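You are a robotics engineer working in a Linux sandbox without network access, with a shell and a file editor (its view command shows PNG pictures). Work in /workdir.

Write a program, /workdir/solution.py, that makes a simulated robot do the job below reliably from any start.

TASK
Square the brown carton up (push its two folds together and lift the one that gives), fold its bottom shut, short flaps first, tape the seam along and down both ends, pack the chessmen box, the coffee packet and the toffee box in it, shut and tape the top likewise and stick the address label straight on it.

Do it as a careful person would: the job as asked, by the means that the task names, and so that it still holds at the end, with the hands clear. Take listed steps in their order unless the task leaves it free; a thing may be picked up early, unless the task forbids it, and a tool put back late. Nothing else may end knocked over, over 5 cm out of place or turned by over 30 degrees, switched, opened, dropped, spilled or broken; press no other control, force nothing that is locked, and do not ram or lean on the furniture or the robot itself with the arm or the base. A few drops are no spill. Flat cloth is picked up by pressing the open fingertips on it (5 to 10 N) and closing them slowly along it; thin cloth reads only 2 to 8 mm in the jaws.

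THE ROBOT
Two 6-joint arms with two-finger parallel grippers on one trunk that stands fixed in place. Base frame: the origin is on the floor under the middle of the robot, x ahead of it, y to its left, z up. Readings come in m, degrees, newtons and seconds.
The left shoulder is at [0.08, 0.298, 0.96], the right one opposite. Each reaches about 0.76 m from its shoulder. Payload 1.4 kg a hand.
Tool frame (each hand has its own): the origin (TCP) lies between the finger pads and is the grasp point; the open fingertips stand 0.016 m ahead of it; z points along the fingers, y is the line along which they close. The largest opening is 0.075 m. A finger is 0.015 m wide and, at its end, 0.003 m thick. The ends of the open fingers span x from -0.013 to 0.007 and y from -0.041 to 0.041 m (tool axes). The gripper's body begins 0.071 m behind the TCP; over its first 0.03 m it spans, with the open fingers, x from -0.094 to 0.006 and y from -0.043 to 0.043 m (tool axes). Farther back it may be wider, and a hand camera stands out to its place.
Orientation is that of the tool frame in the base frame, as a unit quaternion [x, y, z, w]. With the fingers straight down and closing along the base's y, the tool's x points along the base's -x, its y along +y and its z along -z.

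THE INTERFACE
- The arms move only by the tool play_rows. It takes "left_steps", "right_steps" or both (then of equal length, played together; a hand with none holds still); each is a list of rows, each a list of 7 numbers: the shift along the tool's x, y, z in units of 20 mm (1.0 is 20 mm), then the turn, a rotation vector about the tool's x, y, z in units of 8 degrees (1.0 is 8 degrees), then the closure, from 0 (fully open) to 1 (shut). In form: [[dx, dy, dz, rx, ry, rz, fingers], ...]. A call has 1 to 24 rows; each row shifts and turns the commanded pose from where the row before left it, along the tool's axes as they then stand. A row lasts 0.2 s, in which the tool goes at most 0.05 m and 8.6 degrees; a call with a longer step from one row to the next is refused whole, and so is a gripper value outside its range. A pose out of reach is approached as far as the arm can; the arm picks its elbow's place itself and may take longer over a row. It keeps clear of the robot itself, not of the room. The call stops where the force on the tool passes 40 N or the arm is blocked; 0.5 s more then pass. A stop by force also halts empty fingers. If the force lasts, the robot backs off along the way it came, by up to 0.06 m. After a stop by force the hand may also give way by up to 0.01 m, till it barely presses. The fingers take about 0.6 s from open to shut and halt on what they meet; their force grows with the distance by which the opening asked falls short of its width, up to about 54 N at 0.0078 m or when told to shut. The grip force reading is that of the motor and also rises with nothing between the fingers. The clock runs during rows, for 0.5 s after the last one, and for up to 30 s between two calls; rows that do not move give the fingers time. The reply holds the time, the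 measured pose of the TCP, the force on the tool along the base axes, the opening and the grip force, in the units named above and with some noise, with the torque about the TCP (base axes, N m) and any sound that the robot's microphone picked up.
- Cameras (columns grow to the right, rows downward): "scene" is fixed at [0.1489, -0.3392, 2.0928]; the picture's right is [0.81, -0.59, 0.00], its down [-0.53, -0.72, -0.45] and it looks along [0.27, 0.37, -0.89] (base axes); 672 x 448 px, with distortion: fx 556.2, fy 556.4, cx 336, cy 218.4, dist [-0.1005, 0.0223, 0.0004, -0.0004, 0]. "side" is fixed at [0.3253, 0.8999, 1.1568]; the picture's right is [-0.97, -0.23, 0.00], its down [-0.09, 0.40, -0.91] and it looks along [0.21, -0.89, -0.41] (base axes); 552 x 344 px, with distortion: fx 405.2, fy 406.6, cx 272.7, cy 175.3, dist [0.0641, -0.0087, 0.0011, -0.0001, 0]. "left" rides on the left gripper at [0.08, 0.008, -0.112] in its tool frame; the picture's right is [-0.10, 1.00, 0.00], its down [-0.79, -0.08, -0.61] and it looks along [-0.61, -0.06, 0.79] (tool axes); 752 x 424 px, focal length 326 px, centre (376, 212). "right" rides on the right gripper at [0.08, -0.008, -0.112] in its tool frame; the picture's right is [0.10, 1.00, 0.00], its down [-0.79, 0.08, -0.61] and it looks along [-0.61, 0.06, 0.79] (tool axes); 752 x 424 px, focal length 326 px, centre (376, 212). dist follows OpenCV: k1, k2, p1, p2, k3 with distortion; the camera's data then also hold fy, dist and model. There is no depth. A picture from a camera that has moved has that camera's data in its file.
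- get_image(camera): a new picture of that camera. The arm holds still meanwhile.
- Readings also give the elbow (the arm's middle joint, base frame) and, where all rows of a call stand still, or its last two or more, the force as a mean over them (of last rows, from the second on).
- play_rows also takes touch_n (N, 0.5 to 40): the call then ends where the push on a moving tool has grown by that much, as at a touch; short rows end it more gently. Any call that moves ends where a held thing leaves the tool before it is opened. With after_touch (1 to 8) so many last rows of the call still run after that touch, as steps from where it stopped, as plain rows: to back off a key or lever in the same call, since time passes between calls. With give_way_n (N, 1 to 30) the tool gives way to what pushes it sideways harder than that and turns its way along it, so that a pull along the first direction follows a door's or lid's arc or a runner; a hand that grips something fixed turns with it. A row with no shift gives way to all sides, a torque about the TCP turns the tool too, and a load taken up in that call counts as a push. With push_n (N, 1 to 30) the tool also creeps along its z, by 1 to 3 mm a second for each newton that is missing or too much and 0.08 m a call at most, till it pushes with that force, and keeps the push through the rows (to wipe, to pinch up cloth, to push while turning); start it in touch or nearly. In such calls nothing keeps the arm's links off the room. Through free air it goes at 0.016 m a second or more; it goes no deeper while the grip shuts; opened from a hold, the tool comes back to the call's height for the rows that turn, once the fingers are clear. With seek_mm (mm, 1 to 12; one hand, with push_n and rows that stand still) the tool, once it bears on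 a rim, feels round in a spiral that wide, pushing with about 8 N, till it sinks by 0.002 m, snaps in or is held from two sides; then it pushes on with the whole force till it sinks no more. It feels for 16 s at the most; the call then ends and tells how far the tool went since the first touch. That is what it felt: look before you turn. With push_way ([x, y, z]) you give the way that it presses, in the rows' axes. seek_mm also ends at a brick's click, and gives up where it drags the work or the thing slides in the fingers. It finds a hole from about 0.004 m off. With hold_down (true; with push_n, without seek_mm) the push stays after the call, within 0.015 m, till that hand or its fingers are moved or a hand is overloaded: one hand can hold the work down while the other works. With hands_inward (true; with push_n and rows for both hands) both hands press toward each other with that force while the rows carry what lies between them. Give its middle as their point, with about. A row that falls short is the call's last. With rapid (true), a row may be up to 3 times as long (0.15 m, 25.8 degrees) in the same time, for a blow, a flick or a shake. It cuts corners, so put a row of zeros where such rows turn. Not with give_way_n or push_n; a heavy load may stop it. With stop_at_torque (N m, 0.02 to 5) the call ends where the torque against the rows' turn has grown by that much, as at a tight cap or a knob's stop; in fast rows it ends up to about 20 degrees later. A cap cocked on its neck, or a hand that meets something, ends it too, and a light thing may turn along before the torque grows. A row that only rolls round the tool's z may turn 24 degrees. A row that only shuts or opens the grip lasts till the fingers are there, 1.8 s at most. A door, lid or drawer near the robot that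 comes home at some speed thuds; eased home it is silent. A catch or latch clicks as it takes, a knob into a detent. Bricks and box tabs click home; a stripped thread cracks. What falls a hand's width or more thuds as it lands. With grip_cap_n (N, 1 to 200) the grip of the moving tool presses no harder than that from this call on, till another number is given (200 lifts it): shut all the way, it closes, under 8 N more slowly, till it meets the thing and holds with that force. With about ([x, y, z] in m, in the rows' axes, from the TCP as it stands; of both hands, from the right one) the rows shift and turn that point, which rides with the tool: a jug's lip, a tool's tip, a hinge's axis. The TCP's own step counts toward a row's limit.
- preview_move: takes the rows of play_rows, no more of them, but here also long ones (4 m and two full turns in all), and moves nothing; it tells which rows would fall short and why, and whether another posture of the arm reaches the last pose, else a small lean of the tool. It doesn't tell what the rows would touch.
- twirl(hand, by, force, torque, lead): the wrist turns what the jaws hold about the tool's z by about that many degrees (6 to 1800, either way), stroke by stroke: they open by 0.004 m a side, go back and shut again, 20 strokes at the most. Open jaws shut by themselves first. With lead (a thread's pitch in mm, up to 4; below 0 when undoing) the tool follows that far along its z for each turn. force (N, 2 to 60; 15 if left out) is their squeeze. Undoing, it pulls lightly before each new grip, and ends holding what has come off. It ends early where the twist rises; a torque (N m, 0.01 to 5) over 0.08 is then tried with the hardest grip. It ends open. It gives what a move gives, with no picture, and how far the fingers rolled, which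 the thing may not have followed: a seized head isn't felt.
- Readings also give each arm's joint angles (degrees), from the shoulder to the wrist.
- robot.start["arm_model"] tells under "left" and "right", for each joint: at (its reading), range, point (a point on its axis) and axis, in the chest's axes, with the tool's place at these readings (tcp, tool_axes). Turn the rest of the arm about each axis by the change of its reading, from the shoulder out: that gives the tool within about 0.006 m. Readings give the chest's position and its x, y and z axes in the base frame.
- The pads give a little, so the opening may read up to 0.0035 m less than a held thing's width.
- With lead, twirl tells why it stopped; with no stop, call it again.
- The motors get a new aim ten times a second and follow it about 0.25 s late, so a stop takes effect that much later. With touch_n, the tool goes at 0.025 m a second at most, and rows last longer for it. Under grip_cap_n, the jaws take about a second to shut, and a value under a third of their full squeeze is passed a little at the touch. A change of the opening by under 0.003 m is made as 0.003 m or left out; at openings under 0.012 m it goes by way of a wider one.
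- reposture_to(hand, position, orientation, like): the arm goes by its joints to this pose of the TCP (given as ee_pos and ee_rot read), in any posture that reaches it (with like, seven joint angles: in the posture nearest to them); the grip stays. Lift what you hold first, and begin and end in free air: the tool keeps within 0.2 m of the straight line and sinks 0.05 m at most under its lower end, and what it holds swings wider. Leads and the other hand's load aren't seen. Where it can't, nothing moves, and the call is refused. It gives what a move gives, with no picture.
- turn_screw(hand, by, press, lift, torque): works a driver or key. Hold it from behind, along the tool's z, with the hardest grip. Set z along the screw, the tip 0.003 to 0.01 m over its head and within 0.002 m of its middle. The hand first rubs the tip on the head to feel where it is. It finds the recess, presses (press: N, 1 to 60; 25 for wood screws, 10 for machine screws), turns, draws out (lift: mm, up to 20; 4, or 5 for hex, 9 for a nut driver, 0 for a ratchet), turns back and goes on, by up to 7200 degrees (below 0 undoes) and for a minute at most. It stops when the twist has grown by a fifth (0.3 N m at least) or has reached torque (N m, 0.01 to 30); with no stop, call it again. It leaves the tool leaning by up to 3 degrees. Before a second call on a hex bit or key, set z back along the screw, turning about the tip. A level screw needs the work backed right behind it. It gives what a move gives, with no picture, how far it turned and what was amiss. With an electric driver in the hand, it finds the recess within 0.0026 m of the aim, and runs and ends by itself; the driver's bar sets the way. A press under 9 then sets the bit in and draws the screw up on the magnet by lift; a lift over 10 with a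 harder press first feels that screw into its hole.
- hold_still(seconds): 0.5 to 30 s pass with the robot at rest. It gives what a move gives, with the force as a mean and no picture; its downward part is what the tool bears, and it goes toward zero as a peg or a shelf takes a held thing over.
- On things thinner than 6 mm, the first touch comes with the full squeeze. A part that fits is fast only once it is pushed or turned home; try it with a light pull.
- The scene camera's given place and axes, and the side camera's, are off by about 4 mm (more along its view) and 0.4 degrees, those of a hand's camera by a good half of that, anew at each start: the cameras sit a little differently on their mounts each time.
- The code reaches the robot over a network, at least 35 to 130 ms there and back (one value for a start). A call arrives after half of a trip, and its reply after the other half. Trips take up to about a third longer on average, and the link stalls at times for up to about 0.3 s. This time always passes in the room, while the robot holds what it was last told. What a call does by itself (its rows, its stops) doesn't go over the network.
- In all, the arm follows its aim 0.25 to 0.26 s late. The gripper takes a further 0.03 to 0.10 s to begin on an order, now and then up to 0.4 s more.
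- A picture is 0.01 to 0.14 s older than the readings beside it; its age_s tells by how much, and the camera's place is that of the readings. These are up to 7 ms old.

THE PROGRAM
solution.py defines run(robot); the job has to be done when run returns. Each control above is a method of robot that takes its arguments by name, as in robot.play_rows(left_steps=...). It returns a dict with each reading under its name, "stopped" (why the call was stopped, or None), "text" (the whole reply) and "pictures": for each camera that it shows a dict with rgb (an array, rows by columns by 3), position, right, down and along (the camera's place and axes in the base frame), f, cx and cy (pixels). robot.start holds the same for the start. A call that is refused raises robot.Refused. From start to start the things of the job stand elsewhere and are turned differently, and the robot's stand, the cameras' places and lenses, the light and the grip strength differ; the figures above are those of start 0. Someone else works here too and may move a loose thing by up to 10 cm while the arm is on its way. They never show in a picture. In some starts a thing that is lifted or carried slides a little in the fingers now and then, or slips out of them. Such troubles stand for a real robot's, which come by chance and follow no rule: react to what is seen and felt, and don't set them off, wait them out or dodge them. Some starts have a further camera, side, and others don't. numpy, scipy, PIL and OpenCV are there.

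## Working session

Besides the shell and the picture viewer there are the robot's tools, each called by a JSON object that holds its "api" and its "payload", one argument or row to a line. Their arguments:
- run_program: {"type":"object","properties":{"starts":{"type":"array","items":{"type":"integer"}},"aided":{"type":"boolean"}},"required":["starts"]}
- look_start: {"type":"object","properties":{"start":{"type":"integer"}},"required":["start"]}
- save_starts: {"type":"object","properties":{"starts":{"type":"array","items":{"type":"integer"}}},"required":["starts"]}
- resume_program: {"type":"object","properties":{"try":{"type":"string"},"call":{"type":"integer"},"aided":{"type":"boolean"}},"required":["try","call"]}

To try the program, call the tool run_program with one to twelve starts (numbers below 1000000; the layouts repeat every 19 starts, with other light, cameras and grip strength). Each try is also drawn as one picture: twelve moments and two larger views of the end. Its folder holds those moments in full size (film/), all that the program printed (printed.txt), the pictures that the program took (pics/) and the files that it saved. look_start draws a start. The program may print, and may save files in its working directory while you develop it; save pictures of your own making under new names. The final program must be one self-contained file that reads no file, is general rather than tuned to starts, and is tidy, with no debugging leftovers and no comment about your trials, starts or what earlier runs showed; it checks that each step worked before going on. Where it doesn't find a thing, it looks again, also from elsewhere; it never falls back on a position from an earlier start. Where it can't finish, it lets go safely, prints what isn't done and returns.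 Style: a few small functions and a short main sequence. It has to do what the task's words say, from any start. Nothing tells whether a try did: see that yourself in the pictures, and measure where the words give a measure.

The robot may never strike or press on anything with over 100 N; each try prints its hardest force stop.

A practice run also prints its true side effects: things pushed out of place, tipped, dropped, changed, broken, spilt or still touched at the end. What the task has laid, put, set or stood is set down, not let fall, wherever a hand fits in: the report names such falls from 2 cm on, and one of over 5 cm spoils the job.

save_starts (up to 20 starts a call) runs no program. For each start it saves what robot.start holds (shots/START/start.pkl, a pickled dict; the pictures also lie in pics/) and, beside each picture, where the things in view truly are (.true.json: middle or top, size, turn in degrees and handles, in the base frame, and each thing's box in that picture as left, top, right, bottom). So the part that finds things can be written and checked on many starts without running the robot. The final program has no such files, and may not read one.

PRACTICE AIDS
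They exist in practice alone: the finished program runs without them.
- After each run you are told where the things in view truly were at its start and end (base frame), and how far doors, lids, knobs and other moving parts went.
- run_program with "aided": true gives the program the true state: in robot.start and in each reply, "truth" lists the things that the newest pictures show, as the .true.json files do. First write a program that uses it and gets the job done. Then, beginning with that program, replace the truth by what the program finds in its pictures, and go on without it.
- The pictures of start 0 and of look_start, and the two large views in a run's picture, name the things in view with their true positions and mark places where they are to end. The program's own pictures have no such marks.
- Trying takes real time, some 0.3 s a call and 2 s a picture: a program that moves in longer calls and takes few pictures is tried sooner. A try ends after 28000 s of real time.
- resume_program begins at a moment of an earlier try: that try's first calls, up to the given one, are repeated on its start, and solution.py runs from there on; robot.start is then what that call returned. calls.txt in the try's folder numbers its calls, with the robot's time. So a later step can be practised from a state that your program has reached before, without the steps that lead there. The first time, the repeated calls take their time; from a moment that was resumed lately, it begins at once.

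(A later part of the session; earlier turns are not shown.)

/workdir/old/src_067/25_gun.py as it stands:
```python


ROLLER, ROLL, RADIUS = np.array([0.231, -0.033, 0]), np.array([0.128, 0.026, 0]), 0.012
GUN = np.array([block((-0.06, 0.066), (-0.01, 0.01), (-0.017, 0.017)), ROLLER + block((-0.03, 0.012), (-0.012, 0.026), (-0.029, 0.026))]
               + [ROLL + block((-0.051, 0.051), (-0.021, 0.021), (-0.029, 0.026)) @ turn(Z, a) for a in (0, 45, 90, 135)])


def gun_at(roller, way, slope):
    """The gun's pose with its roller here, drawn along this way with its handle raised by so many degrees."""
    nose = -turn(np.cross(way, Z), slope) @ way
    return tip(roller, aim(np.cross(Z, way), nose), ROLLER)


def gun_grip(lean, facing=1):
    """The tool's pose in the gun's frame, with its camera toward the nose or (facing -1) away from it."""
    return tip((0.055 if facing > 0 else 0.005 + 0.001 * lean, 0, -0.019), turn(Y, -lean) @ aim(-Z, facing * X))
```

```bash
cd /workdir; cat src/10_motion.py src/15_room.py
```

```text
from functools import lru_cache, partial
from itertools import combinations, islice, product

import cv2
import numpy as np
from scipy.ndimage import maximum_filter1d
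from scipy.spatial.distance import cdist
from scipy.spatial.transform import Rotation as Rot

HANDS = ("left", "right")
X, Y, Z = np.eye(3)


class Trouble(Exception):
    """A step didn't work."""


def require(condition, otherwise):
    if not condition:
        raise Trouble(otherwise)
    return condition


def unit(v):
    v = np.asarray(v, float)
    return v / np.linalg.norm(v)


def pose(p=(0, 0, 0), R=np.eye(3)):
    T = np.eye(4)
    T[:3, :3], T[:3, 3] = R, p
    return T


def turn(axis, degrees):
    return Rot.from_rotvec(unit(axis) * np.radians(degrees)).as_matrix()


def aim(z, x):
    """The tool's axes with the fingers along z and the camera's side toward x."""
    z = unit(z)
    y = unit(np.cross(z, x))
    return np.column_stack([np.cross(y, z), y, z])


def at(T, p):
    return np.asarray(p, float) @ T[:3, :3].T + T[:3, 3]


inv = np.linalg.inv
DOWN = aim(-Z, -X)


def apart(A, B):
    """The distance and the angle (degrees) between two poses."""
    return np.linalg.norm(A[:3, 3] - B[:3, 3]), np.degrees(Rot.from_matrix(A[:3, :3].T @ B[:3, :3]).magnitude())


def blend(A, B, s):
    w = Rot.from_matrix(A[:3, :3].T @ B[:3, :3]).as_rotvec()
    return pose(A[:3, 3] + s * (B[:3, 3] - A[:3, 3]), A[:3, :3] @ Rot.from_rotvec(s * w).as_matrix())


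class Arm:
    """Closed-form kinematics of one arm. Joint angles are in degrees, as the robot reads them."""

    STIFFNESS = np.radians([230, 230, 230, 12, 12, 12])

    def __init__(self, model, chest):
        base, shoulder, _, elbow, wrist, bend, roll = np.array(model["point"]) + chest
        q, tool = np.radians(model["at"]), pose(model["tcp"] + np.array(chest), np.array(model["tool_axes"]).T)
        self.range = np.delete(model["range"], 2, axis=0)
        self.base, self.side = np.r_[base[:2], shoulder[2]], np.sign(model["axis"][0][2])
        self.inset, self.upper, self.fore = (np.linalg.norm(d) for d in (shoulder - self.base, elbow - shoulder, wrist - elbow))
        self.crook = q[1] + q[3] - np.arccos((wrist - elbow)[2] / self.fore)
        link = unit(np.cross(model["axis"][4], model["axis"][5]))
        link *= (bend - wrist) @ link
        self.link, self.centre = np.linalg.norm(link), at(inv(tool), wrist + link)
        self.offset, self.shift = np.zeros(6), np.zeros(3)

    def chain(self, q):
        """The tool's pose, and a point on each joint's axis with that axis."""
        a = np.radians(q)
        out = np.array([np.cos(a[0]), self.side * np.sin(a[0]), 0])
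        across = np.array([-out[1], out[0], 0])
        upper, fore, link, bend = (np.sin(t) * out + np.cos(t) * Z for t in (a[1], a[1] + a[2] - self.crook, a[1:4].sum(), a[1:4].sum() + np.pi / 2))
        base, shoulder, elbow, wrist, centre = self.base + np.cumsum([self.shift, self.inset * out, self.upper * upper, self.fore * fore, self.link * link], axis=0)
        z = np.sin(a[4]) * link + self.side * np.cos(a[4]) * across
        y = np.sin(a[4]) * across - self.side * np.cos(a[4]) * link
        c, s = np.cos(a[5]), self.side * np.sin(a[5])
        R = np.column_stack([c * bend + s * y, c * y - s * bend, z])
        return pose(centre - R @ self.centre, R), np.array([base, shoulder, elbow, wrist, centre, centre]), np.array([self.side * Z, across, across, across, self.side * bend, self.side * z])

    def solve(self, T):
        """Joint angles for a tool pose, and how many degrees they keep from their limits (below 0: out of reach)."""
        reach = at(T, self.centre) - self.base - self.shift
        yaw = np.arctan2(reach[1], reach[0])
        out, across = np.array([[np.cos(yaw), np.sin(yaw), 0], [-np.sin(yaw), np.cos(yaw), 0]])
        z = T[:3, 2]
        pitch = np.pi - np.arctan2(z @ out, -z[2])
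        bend = np.cos(pitch) * out - np.sin(pitch) * Z
        r, h = reach @ out - self.inset - self.link * np.sin(pitch), reach[2] - self.link * np.cos(pitch)
        cosine = (r * r + h * h - self.upper ** 2 - self.fore ** 2) / (2 * self.upper * self.fore)
        elbow = np.arccos(np.clip(cosine, -1, 1))
        shoulder = np.arctan2(r, h) - np.arctan2(self.fore * np.sin(elbow), self.upper + self.fore * np.cos(elbow))
        roll = self.side * np.arctan2(-T[:3, 1] @ bend, T[:3, 0] @ bend)
        q = np.degrees([self.side * yaw, shoulder, elbow + self.crook, pitch - shoulder - elbow - self.crook, np.arccos(np.clip(self.side * z @ across, -1, 1)), roll])
        read = q - self.offset
        return q, min((read - self.range[:, 0]).min(), (self.range[:, 1] - read).min(), (0.985 - cosine) * 150)

    def sense(self, T):
        """The true joint angles at which the robot reads this pose."""
        return self.solve(pose(self.shift) @ T)[0] + self.offset

    def jacobian(self, q):
        T, points, axes = self.chain(q)
        return np.vstack([np.cross(axes, T[:3, 3] - points).T, axes.T])

    def order(self, T, wrench):
        """The pose to command so that the soft arm is truly at T while it exerts this force and torque."""
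        q, margin = self.solve(T)
        if margin < -3:
            raise Trouble("a pose is out of reach")
        q = q - self.offset + wrench @ self.jacobian(q) / self.STIFFNESS
        return pose(-self.shift) @ self.chain(np.clip(q, self.range[:, 0] + [1, 1, 18, 1, 1, 1], self.range[:, 1] - 1))[0]


class Step:
    """A pose of the tool with the force that a point of the tool exerts there."""

    def __init__(self, T, force=(0, 0, 0), point=(0, 0, 0.016)):
        self.T, self.wrench = T, np.r_[force, np.cross(T[:3, :3] @ point, force)]

    def toward(self, other, s):
        step = Step(blend(self.T, other.T, s))
        step.wrench = self.wrench + s * (other.wrench - self.wrench)
        return step


def camera_pose(picture):
    return pose(picture["position"], Rot.from_matrix(np.column_stack([picture[k] for k in ("right", "down", "along")])).as_matrix())


class Body:
    """Moves both hands through true poses and keeps the latest readings."""

    def __init__(self, robot):
        self.robot, self.now, self.heard = robot, robot.start, ""
        self.arm = {h: Arm(self.now["arm_model"][h], self.now["chest position"]) for h in HANDS}
        self.told = {h: self.read(h) for h in HANDS}
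        self.goal = {h: Step(self.told[h]) for h in HANDS}
        self.closure = {h: 0.0 for h in HANDS}
        self.load = {h: (0, np.zeros(3)) for h in HANDS}
        self.lens = {h: inv(self.told[h]) @ camera_pose(self.now["pictures"][h]) for h in HANDS}
        self.mount = {camera: np.zeros(6) for camera in self.now["pictures"]}

    def read(self, hand):
        return pose(self.now[hand + "_ee_pos"], Rot.from_quat(self.now[hand + "_ee_rot"]).as_matrix())

    def joints(self, hand):
        return self.arm[hand].sense(self.read(hand))

    def tool(self, hand):
        return self.arm[hand].chain(self.joints(hand))[0]

    def force(self, hand):
        return np.array(self.now[hand + "_ft_force"])

    def opening(self, hand):
        return self.now[hand + "_opening"]

    def picture(self, camera):
        return self.robot.get_image(camera=camera)["pictures"][camera]

    def play(self, tracks, **options):
        """Play the steps, one a row where they are short enough."""
        lines = [{h: self.told[h] for h in tracks}]
        for steps in zip(*tracks.values()):
            last = lines[-1]
            orders = {h: self.arm[h].order(s.T, s.wrench + Step(s.T, self.load[h][0] * Z, self.load[h][1]).wrench) for h, s in zip(tracks, steps)}
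            n = 1 + int(max(max(np.array(apart(last[h], orders[h])) / (0.048, 8.4)) for h in tracks))
            lines += [{h: blend(last[h], orders[h], (k + 1) / n) for h in tracks} for k in range(n)]
        for first in range(0, len(lines) - 1, 24):
            part, rows = lines[first:first + 25], {}
            for h in tracks:
                shifts = [inv(a[h]) @ b[h] for a, b in zip(part, part[1:])]
                rows[h + "_steps"] = [np.r_[D[:3, 3] / 0.02, Rot.from_matrix(D[:3, :3]).as_rotvec(degrees=True) / 8, self.closure[h]].tolist() for D in shifts]
            self.now = self.robot.play_rows(**rows, **options)
            self.heard += str(self.now.get("heard", ""))
            why = self.now["stopped"] or next((f"{k}: {v}" for k, v in self.now.items() if "out of reach" in k), None)
            for h, track in tracks.items():
                self.told[h], self.goal[h] = (self.read(h), Step(self.tool(h))) if why else (part[-1][h], track[-1])
            if why:
                raise Trouble(why)

    def move(self, speed=0.15, spin=35, rest=0, **ways):
        """Each named hand goes straight through its poses or steps; the hands keep time with each other."""
        ways = {h: [self.goal[h]] + [s if isinstance(s, Step) else Step(s) for s in (w if isinstance(w, list) else [w])] for h, w in ways.items()}
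        tracks = {h: [] for h in ways}
        for i in range(1, max(map(len, ways.values()))):
            legs = {h: (w[min(i - 1, len(w) - 1)], w[min(i, len(w) - 1)]) for h, w in ways.items()}
            seconds = max(max(np.array(apart(a.T, b.T)) / (speed, spin)) + np.linalg.norm(a.wrench[:3] - b.wrench[:3]) / 20 for a, b in legs.values())
            n = max(1, int(np.ceil(seconds / 0.2 - 1e-6)))
            for h, (a, b) in legs.items():
                tracks[h] += [a.toward(b, (k + 1) / n) for k in range(n)]
        self.play({h: t + t[-1:] * rest for h, t in tracks.items()})

    def pair(self, steps, **pace):
        """Both hands go through steps that are given side by side."""
        self.move(**dict(zip(HANDS, map(list, zip(*steps)))), **pace)

    def swing(self, hand, way, speed=0.2, spin=38, rest=0):
        """Go through these joint angles on straight lines of the joints."""
        arm, track = self.arm[hand], []
        for q0, q1 in zip(way, way[1:]):
            poses = [arm.chain(q)[0] for q in np.linspace(q0, q1, 11)]
            n = int(np.ceil(50 * max(max(d / speed, a / spin) for d, a in map(apart, poses, poses[1:])))) or 1
            track += [Step(arm.chain(q)[0]) for q in np.linspace(q0, q1, n + 1)[1:]]
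        self.play({hand: track + track[-1:] * rest})

    def wait(self, seconds):
        self.now = self.robot.hold_still(seconds=seconds)

    def grip(self, hand, closure, rows=1, **options):
        self.closure[hand] = closure
        self.play({hand: [self.goal[hand]] * rows}, **options)


TIP = 0.016


def tip(p, R, point=(0, 0, TIP)):
    """The tool pose that puts this point of the tool at p."""
    return pose(np.asarray(p) - R @ point, R)


def up(T, height):
    return pose(height * Z) @ T


def back(T, distance):
    return T @ pose(-distance * Z)


def heading(T):
    return np.degrees(np.arctan2(T[1, 0], T[0, 0]))


def spun(axis, degrees):
    return pose(R=turn(axis, degrees))


def leaning(azimuth, lean, tilt=0):
    """Tool axes with the fingers pointing down and toward an azimuth, the camera behind and below them."""
    return turn(Z, azimuth) @ turn(Y, -lean) @ turn(X, tilt) @ DOWN


def hand_balls():
    """Balls (x, y, z, radius, finger's side) that fill the gripper, in its tool frame."""
    balls = [(x, y, -0.084, 0.015, 0) for x in np.linspace(-0.082, -0.006, 5) for y in np.linspace(-0.031, 0.031, 4)]
    balls += [(-0.044, 0, z, 0.03, 0) for z in (-0.115, -0.14, -0.166)]
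    balls += [(x, 0, -0.126, 0.007, 0) for x in (0, 0.02, 0.04, 0.06)] + [(0.09, 0, -0.126, 0.021, 0)]
    for depth in (0.002, 0.012, 0.024, 0.036, 0.048, 0.06, 0.074):
        r, back = 0.0015 + 0.12 * depth, -0.001 - 0.7 * depth - 5.5 * depth ** 2
        balls += [(x, side * r, TIP - depth, r, side) for side in (-1, 1) for x in np.linspace(0.007 - r, back, 2 + int(depth / 0.015))]
    return np.array(balls)


HAND = hand_balls()


CUBE = np.array([[i, j, k] for i in (0, 1) for j in (0, 1) for k in (0, 1)])
EDGES = np.array([(a, a | bit) for a in range(8) for bit in (1, 2, 4) if not a & bit])


def block(x, y, z):
    """The corners of a box with these spans."""
    return np.where(CUBE, [x[1], y[1], z[1]], [x[0], y[0], z[0]]).astype(float)


TRUNK = np.array([block((-0.12, 0.16), (-0.47, 0.47), (0.79, 0.877)), block((-0.08, 0), (-0.04, 0.04), (0.87, 2))]
                 + [block((0.02, 0.12), (y - 0.045, y + 0.045), (0.87, 1)) for y in (-0.3, 0.3)])


def balls(arm, q, gap):
    """Centres and radii of balls that fill the hand, wrist and forearm."""
    T, points, axes = arm.chain(q)
    elbow, wrist, centre = points[2:5]
    behind = -arm.side * axes[4]
    links = [centre + 0.07 * behind, (centre + wrist) / 2 + 0.055 * behind, *np.linspace(wrist, elbow, 7)]
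    return np.vstack([at(T, HAND[:, :3] + np.outer(HAND[:, 4], gap / 2 * Y)), links]), np.r_[HAND[:, 3], [0.037] * len(links)]


def hulls(arm, q, gap):
    """Convex shapes that hold the fingers, the hand and the links."""
    centres, radii = balls(arm, q, gap)
    T, points, _ = arm.chain(q)
    cubes = np.r_[centres, points[1:2]][:, None] + np.r_[radii + 0.005, 0.045][:, None, None] * (2 * CUBE - 1) @ T[:3, :3].T
    hand, links = cubes[:len(HAND)], cubes[len(HAND):]
    return [part.reshape(-1, 3) for part in (hand[HAND[:, 4] < 0], hand[HAND[:, 4] > 0], hand[:23], hand[23:28], np.r_[hand[22:23], links[:3]], links[2:-1], links[-2:])]


def distances(points, boxes):
    """How far each point lies outside each box."""
    sides = boxes[:, [4, 2, 1]] - boxes[:, :1]
    size = np.linalg.norm(sides, axis=2)
    axes = sides / size[..., None]
    d = np.abs((points @ axes.reshape(-1, 3).T).reshape(len(points), -1, 3) - np.einsum("bij,bj->bi", axes, boxes.mean(1))) - size / 2
    return np.linalg.norm(np.maximum(d, 0), axis=2) + np.minimum(d.max(2), 0)


LATTICE = np.prod(1 - np.abs(np.array(list(product(np.linspace(0, 1, 5), repeat=3)))[:, None] - CUBE), axis=2)


def between(thing, boxes):
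    """The distance between a thing and some boxes."""
    return min(distances((LATTICE @ a).reshape(-1, 3), b).min() for a, b in ((thing.solid(), boxes), (boxes, thing.solid())))


class Thing:
    """Boxes in a frame of their own; the first so many of them show in its colour."""

    def __init__(self, T, parts, colour=None, coloured=None):
        self.pose, self.parts, self.colour, self.coloured = T, np.reshape(parts, (-1, 8, 3)), colour, coloured
        self.size = np.ptp(self.parts[0], axis=0)

    def boxes(self):
        return at(self.pose, self.parts)

    solid = boxes

    def moved(self, T):
        return Thing(T, self.parts, self.colour, self.coloured)

    def varied(self, x):
        return self.moved(self.pose @ nudge(x))

    def spread(self, normal=Z):
        """How far the thing may be from its known pose when it slides and turns in a plane."""
        across = np.abs(normal @ self.pose[:3, :3]).round()
        return np.r_[0.001 + 0.015 * (1 - across), 0.3 + 8 * across]


class Room:
    """What stands around the robot, the places planned for the work, and ways that keep clear."""

    def __init__(self, body):
        self.body, self.things, self.places, self.held, self.packed, self.home = body, {}, {}, {}, [], None

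    def besides(self, **things):
        """This room with some things added or replaced, for planning."""
        room = Room(self.body)
        room.things = {**self.things, **things}
        return room

    def spare(self, thing, skip=(), overhang=0.0):
        """The room that a thing would have on the table."""
        points = thing.solid().reshape(-1, 3)
        low, high = self.things["table"].parts[0, [0, 7], :2]
        others = np.concatenate([t.solid() for name, t in self.things.items() if name not in (*skip, "table")])
        return min(between(thing, others), np.minimum(points[:, :2] - low, high - points[:, :2]).min() + overhang)

    def shape(self, hand, q, gap=None):
        arm = self.body.arm[hand]
        centres, radii = balls(arm, q, self.body.opening(hand) if gap is None else gap)
        if hand in self.held:
            name, grip = self.held[hand]
            centres = np.vstack([centres, *at(arm.chain(q)[0] @ inv(grip), LATTICE[::4] @ self.things[name].parts)])
        return centres, np.pad(radii, (0, len(centres) - len(radii)))

    def gauge(self, hand, skip=(), gap=None):
        """A function that tells the room left around this arm at given joint angles."""
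        skip = (*skip, *(name for name, _ in self.held.values()))
        boxes = np.concatenate([thing.boxes() for name, thing in self.things.items() if name not in skip])
        other = HANDS[hand == "left"]
        theirs, sizes = self.shape(other, self.body.joints(other))

        def clearance(q):
            centres, radii = self.shape(hand, q, gap)
            if "fingers" in skip:
                radii[:len(HAND)][HAND[:, 2] > -0.04] = -1
            upper = np.linspace(*self.body.arm[hand].chain(q)[1][1:3], 7)
            own = min((distances(centres, TRUNK).min(1) - radii).min(), (cdist(centres[:28], upper).min(1) - radii[:28]).min() - 0.042)
            if own < 0.04:
                read, fat = balls(self.body.arm[hand], q - self.body.arm[hand].offset, gap or 0)
                own = min(own, (distances(read - self.body.arm[hand].shift, TRUNK).min(1) - fat).min() - 0.009)
            near = min((distances(centres, boxes).min(1) - radii).min(), 4 * own)
            return near if other in skip else min(near, (cdist(centres, theirs) - radii[:, None] - sizes).min())
        return clearance

    def choose(self, options, skip, gap, fits=None, least=0.15):
        """Of options (poses by hand, handicap, result), the result of the one that the arms take most easily, or None.

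        An option's ease runs from 0 to 1; fits(result) may lower it."""
        gauge = lru_cache(partial(self.gauge, skip=(*skip, *HANDS), gap=gap))
        best, chosen = -np.inf, None
        for ways, handicap, result in sorted(options, key=lambda option: option[1]):
            ease, needed, postures = 1, max(least, best + handicap), []
            for hand, T in ((h, T) for h, poses in ways.items() for T in poses if ease > needed):
                q, margin = self.body.arm[hand].solve(T)
                ease = min(ease, margin / 15, (80 - abs(q[4] - 90)) / 15)
                postures.append((hand, q))
            for hand, q in postures:
                ease = min(ease, gauge(hand)(q) / 0.015) if ease > needed else ease
            ease = min(ease, fits(result)) if fits and ease > needed else ease
            if ease > needed:
                best, chosen = ease - handicap, result
                self.ease = (round(float(ease), 2), round(float(handicap), 2))  # dbg
        return chosen

    def travel(self, hand, T, keep=0.025, skip=(), **pace):
        """Take the hand to a pose through free air."""
        arm = self.body.arm[hand]
        clearance = self.gauge(hand, skip, max(self.body.opening(hand), 0.075 * (1 - self.body.closure[hand])))
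        for margin in (keep, keep / 2, keep / 5):
            way = find_way(arm, clearance, self.body.goal[hand].T, T, margin)
            if way:
                return self.body.swing(hand, way, **pace)
            print("   travel", hand, "lacks", margin)  # dbg
        raise Trouble(f"there is no free way for the {hand} hand")


LEVERS = np.radians([0.4, 0.4, 0.35, 0.25, 0.2, 0.12])


def find_way(arm, clearance, start, goal, keep):
    """Joint angles between which straight moves keep clear, found by growing a tree from either end."""
    rng = np.random.default_rng(0)
    ends = np.array([arm.solve(start)[0], arm.solve(goal)[0]])
    tight = np.array([clearance(q) for q in ends]) - 0.003

    def free(a, b):
        qs = rng.permutation(np.linspace(a, b, 2 + int(np.abs(a - b) @ LEVERS / 0.015)))
        return all(clearance(q) >= min(keep, *(tight + 0.12 * np.abs(ends - q) @ LEVERS)) for q in qs)

    if free(*ends):
        return list(ends)
    trees = [[[q]] for q in ends]
    for n in range(600):
        tree, other = trees[n % 2], trees[1 - n % 2]
        branch = tree[-1] if n < 8 else tree[rng.integers(len(tree))]
        spread = rng.normal(0, rng.uniform(0.2, 1), 6) * (n >= 8)
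        q, margin = arm.solve(pose(0.04 * Z + 0.08 * spread[:3]) @ arm.chain(branch[-1])[0] @ nudge(spread * [0, 0, 0, 20, 20, 20]))
        if margin > 3 and free(branch[-1], q):
            tree.append(branch + [q])
            nearest = min(other, key=lambda b: np.abs(b[-1] - q) @ LEVERS)
            for mate in (nearest, other[-1]):
                if free(q, mate[-1]):
                    way = (tree[-1] + mate[::-1])[::1 - n % 2 * 2]
                    for k in range(len(way) - 2, 0, -1):
                        if free(way[k - 1], way[k + 1]):
                            del way[k]
                    return way
    return None
```

```bash
cd /workdir; cat src/20_vision.py src/22_carton.py src/25_gun.py
```

```text
def ramp(value, low, high):
    return np.clip((value - low) / (high - low), 0, 1)


def nudge(x):
    """A pose from a shift and a rotation vector in degrees."""
    return pose(x[:3], Rot.from_rotvec(np.radians(x[3:6])).as_matrix())


def sample(image, uv):
    flat = np.asarray(uv, np.float32).reshape(len(uv), -1, 2)
    return cv2.remap(image, flat[..., 0], flat[..., 1], cv2.INTER_LINEAR, borderValue=np.nan).reshape(np.shape(uv)[:-1])


class View:
    """A picture, its camera and the part of it that the robot hides."""

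    def __init__(self, body, camera):
        picture = body.picture(camera)
        self.body, self.camera, self.given = body, camera, camera_pose(picture)
        self.focal = np.array([picture["f"], picture.get("fy", picture["f"])])
        self.centre = np.array([picture["cx"], picture["cy"]]) - 0.5
        self.dist = picture.get("dist", np.zeros(5))
        self.read = {h: arm.sense(self.given @ inv(body.lens[h]) if h == camera else body.read(h)) - arm.offset for h, arm in body.arm.items()}
        self.gaps = {h: body.opening(h) for h in HANDS}
        rgb = cv2.GaussianBlur(picture["rgb"].astype(np.float32), (0, 0), 0.7)
        self.size = rgb.shape[:2]
        self.place()
        table = self.cover([block((0.2, 0.8), (-0.5, 0.7), (TABLE, TABLE))]) & ~self.hidden
        grey = (np.ptp(rgb, axis=2) < 0.2 * rgb.max(2)) & (rgb.max(2) > 60)
        grey = rgb[grey & table if (grey & table).sum() > 2000 else grey]
        self.rgb = rgb / (np.median(grey / grey.mean(1, keepdims=True), axis=0) * np.median(grey) if len(grey) else np.float32(150))

    def eye(self):
        T = self.given
        if self.camera in HANDS:
            arm = self.body.arm[self.camera]
            T = arm.chain(self.read[self.camera] + arm.offset)[0] @ self.body.lens[self.camera]
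        return T @ nudge(self.body.mount[self.camera])

    def place(self):
        self.pose = self.eye()
        self.hidden = self.cover([*TRUNK] + [s for h, arm in self.body.arm.items() for s in hulls(arm, self.read[h] + arm.offset, self.gaps[h])])

    def pixels(self, p):
        """Where points in the camera's own frame show."""
        k1, k2, p1, p2, k3 = self.dist
        x, y = np.moveaxis(p[..., :2] / np.maximum(p[..., 2:], 0.004), -1, 0)
        r = np.minimum(x * x + y * y, 1.5)
        g = 1 + r * (k1 + r * (k2 + r * k3))
        return np.stack([x * g + 2 * p1 * x * y + p2 * (r + 2 * x * x), y * g + p1 * (r + 2 * y * y) + 2 * p2 * x * y], -1) * self.focal + self.centre

    def local(self, p):
        return at(inv(self.pose), p)

    def project(self, p):
        return self.pixels(self.local(p))

    def cover(self, shapes):
        """The mask of convex shapes, given by their corners."""
        mask = np.zeros(self.size, np.uint8)
        for p in map(self.local, shapes):
            front, behind = p[p[:, 2] > 0.03], p[p[:, 2] <= 0.03, None]
            if len(front):
                cuts = front + (behind - front) * (front[:, 2:] - 0.03) / (front - behind)[..., 2:]
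                cv2.fillConvexPoly(mask, cv2.convexHull(self.pixels(np.vstack([front, *cuts])).round().astype(np.int32)), 1)
        return mask > 0

    def score(self, colour, cover=()):
        """How much each pixel has of a colour; NaN where it is hidden."""
        r, g, b = np.moveaxis(self.rgb, -1, 0)
        warmth, hue = (r - b) / (np.maximum(r, b) + 0.08), (g - b) / np.maximum(r - b, 0.01)
        ramps = {"brown": [(warmth, 0.1, 0.45), (hue, 0.36, 0.5)], "wood": [(warmth, 0.1, 0.45), (hue, 0.15, 0.3)],
                 "red": [(warmth, 0.1, 0.5), (hue, 0.35, 0.2)], "warm": [(warmth, 0.1, 0.6)], "blue": [(warmth, -0.14, -0.42)],
                 "grey": [(abs(warmth), 0.35, 0.1), (g, 0.35, 0.55)], "white": [(b, 0.45, 1.1)]}[colour]
        return np.where(self.hidden | self.cover(cover), np.nan, np.prod([ramp(*args) for args in ramps], axis=0)).astype(np.float32)


def outline(view, boxes, spacing=4):
    """Points on the silhouette of boxes, as weights on their corners, with their outward normals."""
    corners = boxes.reshape(-1, 3)
    pairs = (EDGES + 8 * np.arange(len(boxes))[:, None, None]).reshape(-1, 2)
    along = np.diff(view.pixels(corners)[pairs], axis=1)[:, 0]
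    length = np.linalg.norm(along, axis=1)
    counts = np.minimum(length / spacing, 24).astype(int) * (length > 2 * spacing) * (corners[pairs, 2] > 0.02).all(1)
    edge = np.repeat(np.arange(len(pairs)), counts)
    s = np.concatenate([(np.arange(n) + 0.5) / max(n, 1) for n in counts])
    weights = np.zeros((len(edge), len(corners)))
    weights[np.arange(len(edge))[:, None], pairs[edge]] = np.column_stack([1 - s, s])
    uv = view.pixels(weights @ corners)
    normal = along[edge][:, ::-1] * [1, -1] / length[edge, None]
    covered = np.zeros((2, len(uv)), bool)
    for box in boxes:
        hull = cv2.convexHull(view.pixels(box).astype(np.float32))[:, 0]
        side = np.roll(hull, -1, 0) - hull
        for gap in (0.05, 3, -0.05, -3):
            d = (uv + gap * normal)[:, None] - hull
            covered[int(gap < 0)] |= (side[:, 0] * d[..., 1] - side[:, 1] * d[..., 0] >= 0).all(1)
    normal[covered[0]] *= -1
    keep = covered[0] != covered[1]
    return weights[keep], normal[keep]


def match(view, score, boxes, reach):
    """Pairs outline points with the nearest clear fall of the score; also tells how many of them are in view."""
    weights, normal = outline(view, boxes)
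    p = weights @ boxes.reshape(-1, 3)
    scale = view.focal[0] / p[:, 2]
    reach = np.clip(reach * scale, 2.5, 60)
    steps = np.arange(-4.5 - int(reach.max(initial=3)), 5 + int(reach.max(initial=3)), 0.5)
    line = view.pixels(p)[:, None] + steps[:, None] * normal[:, None]
    values = sample(score, line) if len(p) else line[..., 0]
    near = values[:, 5:-11] + values[:, 7:-9] - values[:, 9:-7] - values[:, 11:-5]
    wide = values[:, 2:-14] - values[:, 14:-2]
    merit = np.nan_to_num((near + wide) * (wide > 0.25))
    far = np.abs(steps[8:-8]) / reach[:, None]
    merit *= (merit >= maximum_filter1d(merit, 7)) * (far < 1) * (1 - 0.6 * far)
    found = merit.max(1) > 0
    target = line[np.arange(len(p)), merit.argmax(1) + 8]
    return [a[found] for a in (weights, normal, target, reach)], np.isfinite(wide[:, wide.shape[1] // 2]).sum()


def fit(views, scores, model, spread, reaches):
    """Adjust x from zero until model(x), boxes in each camera's frame, lies on the pictured outlines.

    Returns x and the share of the outline that is met."""
    x = np.zeros(len(spread))
    for reach in reaches:
        seen, shown = zip(*(match(view, score, boxes, reach) for view, score, boxes in zip(views, scores, model(x))))

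        def misses(x):
            return np.concatenate([((v.pixels(w @ b.reshape(-1, 3)) - t) * n).sum(1) / r for v, b, (w, n, t, r) in zip(views, model(x), seen)])

        r, step = misses(x), 0 * x
        J = np.column_stack([(misses(x + 0.01 * d) - r) / 0.01 for d in np.diag(spread)])
        for scale in (1, 0.5, 0.3, 0.2, 0.2, 0.2):
            w = 3 / (1 + ((r + J @ step) / scale) ** 2) ** 1.5
            H = J.T * w @ J + np.eye(len(x))
            step = -np.linalg.solve(H, J.T @ (w * r) + x / spread)
        x += step * spread
    return x, (np.abs(misses(x)) < 0.5).sum() / max(sum(shown), 15)


CELL = 0.005


def cells(x, y, z):
    return np.stack(np.broadcast_arrays(*np.mgrid[x[0]:x[1] + CELL / 2:CELL, y[0]:y[1] + CELL / 2:CELL], z), -1)


def fuse(views, scores, points):
    """The mean score of points over the views that show them, the steeper the weightier; NaN where none does."""
    layers = np.array([sample(score, view.project(points)) for view, score in zip(views, scores)])
    rays = np.array([view.pose[:3, 3] - points for view in views]) ** 2
    weights = np.isfinite(layers) * (rays[..., 2] / rays.sum(-1)) ** 2
    return np.nansum(layers * weights, 0) / np.where(weights.any(0), weights.sum(0), np.nan)


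def search(views, scores, thing, area, yaws, taken=TRUNK):
    """The thing, shifted within an area and turned so that its colour fills it and doesn't surround it."""
    solid, middle = thing.solid(), thing.pose[:3, 3] * (1, 1, 0)
    low, high = solid[..., 2].min(), solid[..., 2].max()
    n = 5 + int(np.linalg.norm((solid - middle)[..., :2], axis=-1).max() / CELL)
    rim, places = np.array([-n, n]) * CELL, cells(*area, low + 0.004)
    merit = np.tile(-1.0 * (distances(places.reshape(-1, 3), taken).min(1) < 0.012).reshape(places.shape[:2]), (len(yaws), 1, 1))
    for z in low + (high - low) * np.linspace(0.8, 0.1, 1 + int((high - low) / 0.07)):
        layer, local = np.nan_to_num(fuse(views, scores, cells(*(area + rim), z)), nan=0.4), cells(rim, rim, z)
        for sums, yaw in zip(merit, yaws):
            d = distances(middle + local.reshape(-1, 3) @ turn(Z, yaw), solid).min(1).reshape(local.shape[:2])
            inside, ring = d < 0.001, (d > 0.004) & (d < 0.018)
            sums += cv2.filter2D(layer, -1, inside / inside.sum() - ring / ring.sum())[n:, n:][:len(sums), :sums.shape[1]]
    k, i, j = np.unravel_index(merit.argmax(), merit.shape)
    return thing.moved(pose(places[i, j] * (1, 1, 0), turn(Z, yaws[k])) @ pose(-middle) @ thing.pose)


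TABLE = 0.74
LONG, WIDE, CARD, FLAP = 0.22, 0.15, 0.0035, 0.075
RIM = (0.0507, 0.047)
TOP, SHUT = RIM[0] + CARD, (90, 90, 90, 90)


class Carton:
    """x runs along the seam and z along the tube. Sides 0 to 3 face -y, +x, +y and -x; folds are in degrees, inward."""

    colour, coloured = "brown", None

    def __init__(self, T, angle=90, under=(0, 0, 0, 0), over=(0, 0, 0, 0)):
        self.pose, self.angle, self.under, self.over = T, angle, np.array(under, float), np.array(over, float)

    def wall(self, side):
        """The frame at the middle of a wall's inner face, with y inward."""
        middle = (-WIDE / 2 * turn(Z, self.angle) @ X, LONG / 2 * X)[side % 2]
        return self.pose @ spun(Z, side // 2 * 180) @ pose(middle, turn(Z, side % 2 * self.angle))

    def flap(self, side, fold=None, under=False):
        """The frame at the middle of a flap's crease, with y inward and z along the flap."""
        fold = (self.under if under else self.over)[side] if fold is None else fold
        return self.wall(side) @ spun(Y, 180 * under) @ pose(RIM[side % 2] * Z, turn(X, -fold))

    def boxes(self):
        return at(self.pose, panels(self.angle, tuple(self.under), tuple(self.over)))

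    def moved(self, T):
        return Carton(T, self.angle, self.under, self.over)

    def solid(self):
        corners = at(inv(self.pose), self.boxes().reshape(-1, 3))
        return at(self.pose, [block(*zip(corners.min(0), corners.max(0)))])

    def varied(self, x):
        rise = abs(self.pose[2, 1]) * WIDE / 2 * np.diff(np.sin(np.radians([self.angle, self.angle + x[6]])))
        return Carton(up(self.pose @ nudge(x), rise), self.angle + x[6], self.under + x[7:11], self.over + x[11:15])

    def spread(self, normal=Z):
        folds = np.r_[self.under, self.over]
        return np.r_[Thing.spread(self, normal), 0.3 + 8 * (folds[::2].max() < 80), 1 + 8 * (folds > 15)]

    def __repr__(self):  # dbg
        return f"{self.pose[:3, 3].round(3)} yaw={heading(self.pose):.1f} z={self.pose[2, 2]:.2f} a={self.angle:.0f} un={self.under.round().astype(int)} ov={self.over.round().astype(int)}"  # dbg

    def renamed(self, R):
        """The same carton, described in that one of its frames which is nearest to these axes."""
        order = [2, 1, 0, 3]
        flipped = Carton(self.pose @ spun(X, 180), 180 - self.angle, self.over[order], self.under[order])
        turned = [Carton(c.pose @ spun(Z, 180), c.angle, np.roll(c.under, 2), np.roll(c.over, 2)) for c in (self, flipped)]
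        return max([self, flipped] + turned, key=lambda c: np.sum(c.pose[:3, :3] * R))


@lru_cache
def panels(angle, under, over):
    """The walls and flaps as boxes in the carton's frame."""
    carton, boxes = Carton(np.eye(4), angle, under, over), []
    for side in range(4):
        half, rim = (LONG, WIDE)[side % 2] / 2, RIM[side % 2]
        boxes.append(at(carton.wall(side), block((-half, half), (-CARD, 0), (-rim, rim))))
        boxes += [at(carton.flap(side, under=end), block((0.003 - half, half - 0.003), (-CARD, 0), (0, FLAP))) for end in (True, False)]
    return np.array(boxes)


def on_flap(along, out, skew, facing):
    """The tool's pose in a flap's frame, with the jaws on its two faces."""
    return tip((along, -CARD / 2, out), turn(Y, skew) @ aim(-Z, facing * X))


ROLLER, ROLL, RADIUS = np.array([0.231, -0.033, 0]), np.array([0.128, 0.026, 0]), 0.012
GUN = [block((-0.06, 0.066), (-0.011, 0.011), (-0.017, 0.017)),
       *(ROLL + block((-0.051, 0.051), (-0.021, 0.021), (-0.029, 0.026)) @ turn(Z, a) for a in (0, 45, 90, 135)),
       ROLLER + block((-0.06, 0.012), (-0.012, 0.026), (-0.029, 0.026))]


def gun_at(roller, way, slope):
    """The gun's pose with its roller here, drawn along this way with its handle raised by so many degrees."""
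    nose = -turn(np.cross(way, Z), slope) @ way
    return tip(roller, aim(np.cross(Z, way), nose), ROLLER)


def gun_grip(lean, facing=1):
    """The tool's pose in the gun's frame, with its camera toward the nose or (facing -1) away from it."""
    return tip((0.055 if facing > 0 else 0.005 + 0.001 * lean, 0, -0.019), turn(Y, -lean) @ aim(-Z, facing * X))


def brick(size, colour):
    return Thing(pose((0, 0, TABLE + size[2] / 2)), (CUBE - 0.5) * size, colour)


GOODS = {"chessmen box": brick((0.125, 0.055, 0.042), "wood"), "coffee packet": brick((0.105, 0.056, 0.04), "red"), "toffee box": brick((0.09, 0.05, 0.034), "blue")}
LYING = aim(-X, -Y)
MODELS = {"carton": Carton(pose((0, 0, TABLE + 0.0063), LYING), 2), "gun": Thing(pose((0, 0, TABLE + 0.029)), GUN, "warm", 5),
          "label": Thing(pose((0, 0, TABLE + 0.075)), block((-0.057, 0.057), (-0.038, 0.038), (0, 0.0003)), "white"), **GOODS}
FEEDER = block((-0.033, 0.085), (-0.06, 0.06), (-0.075, -0.001))
```

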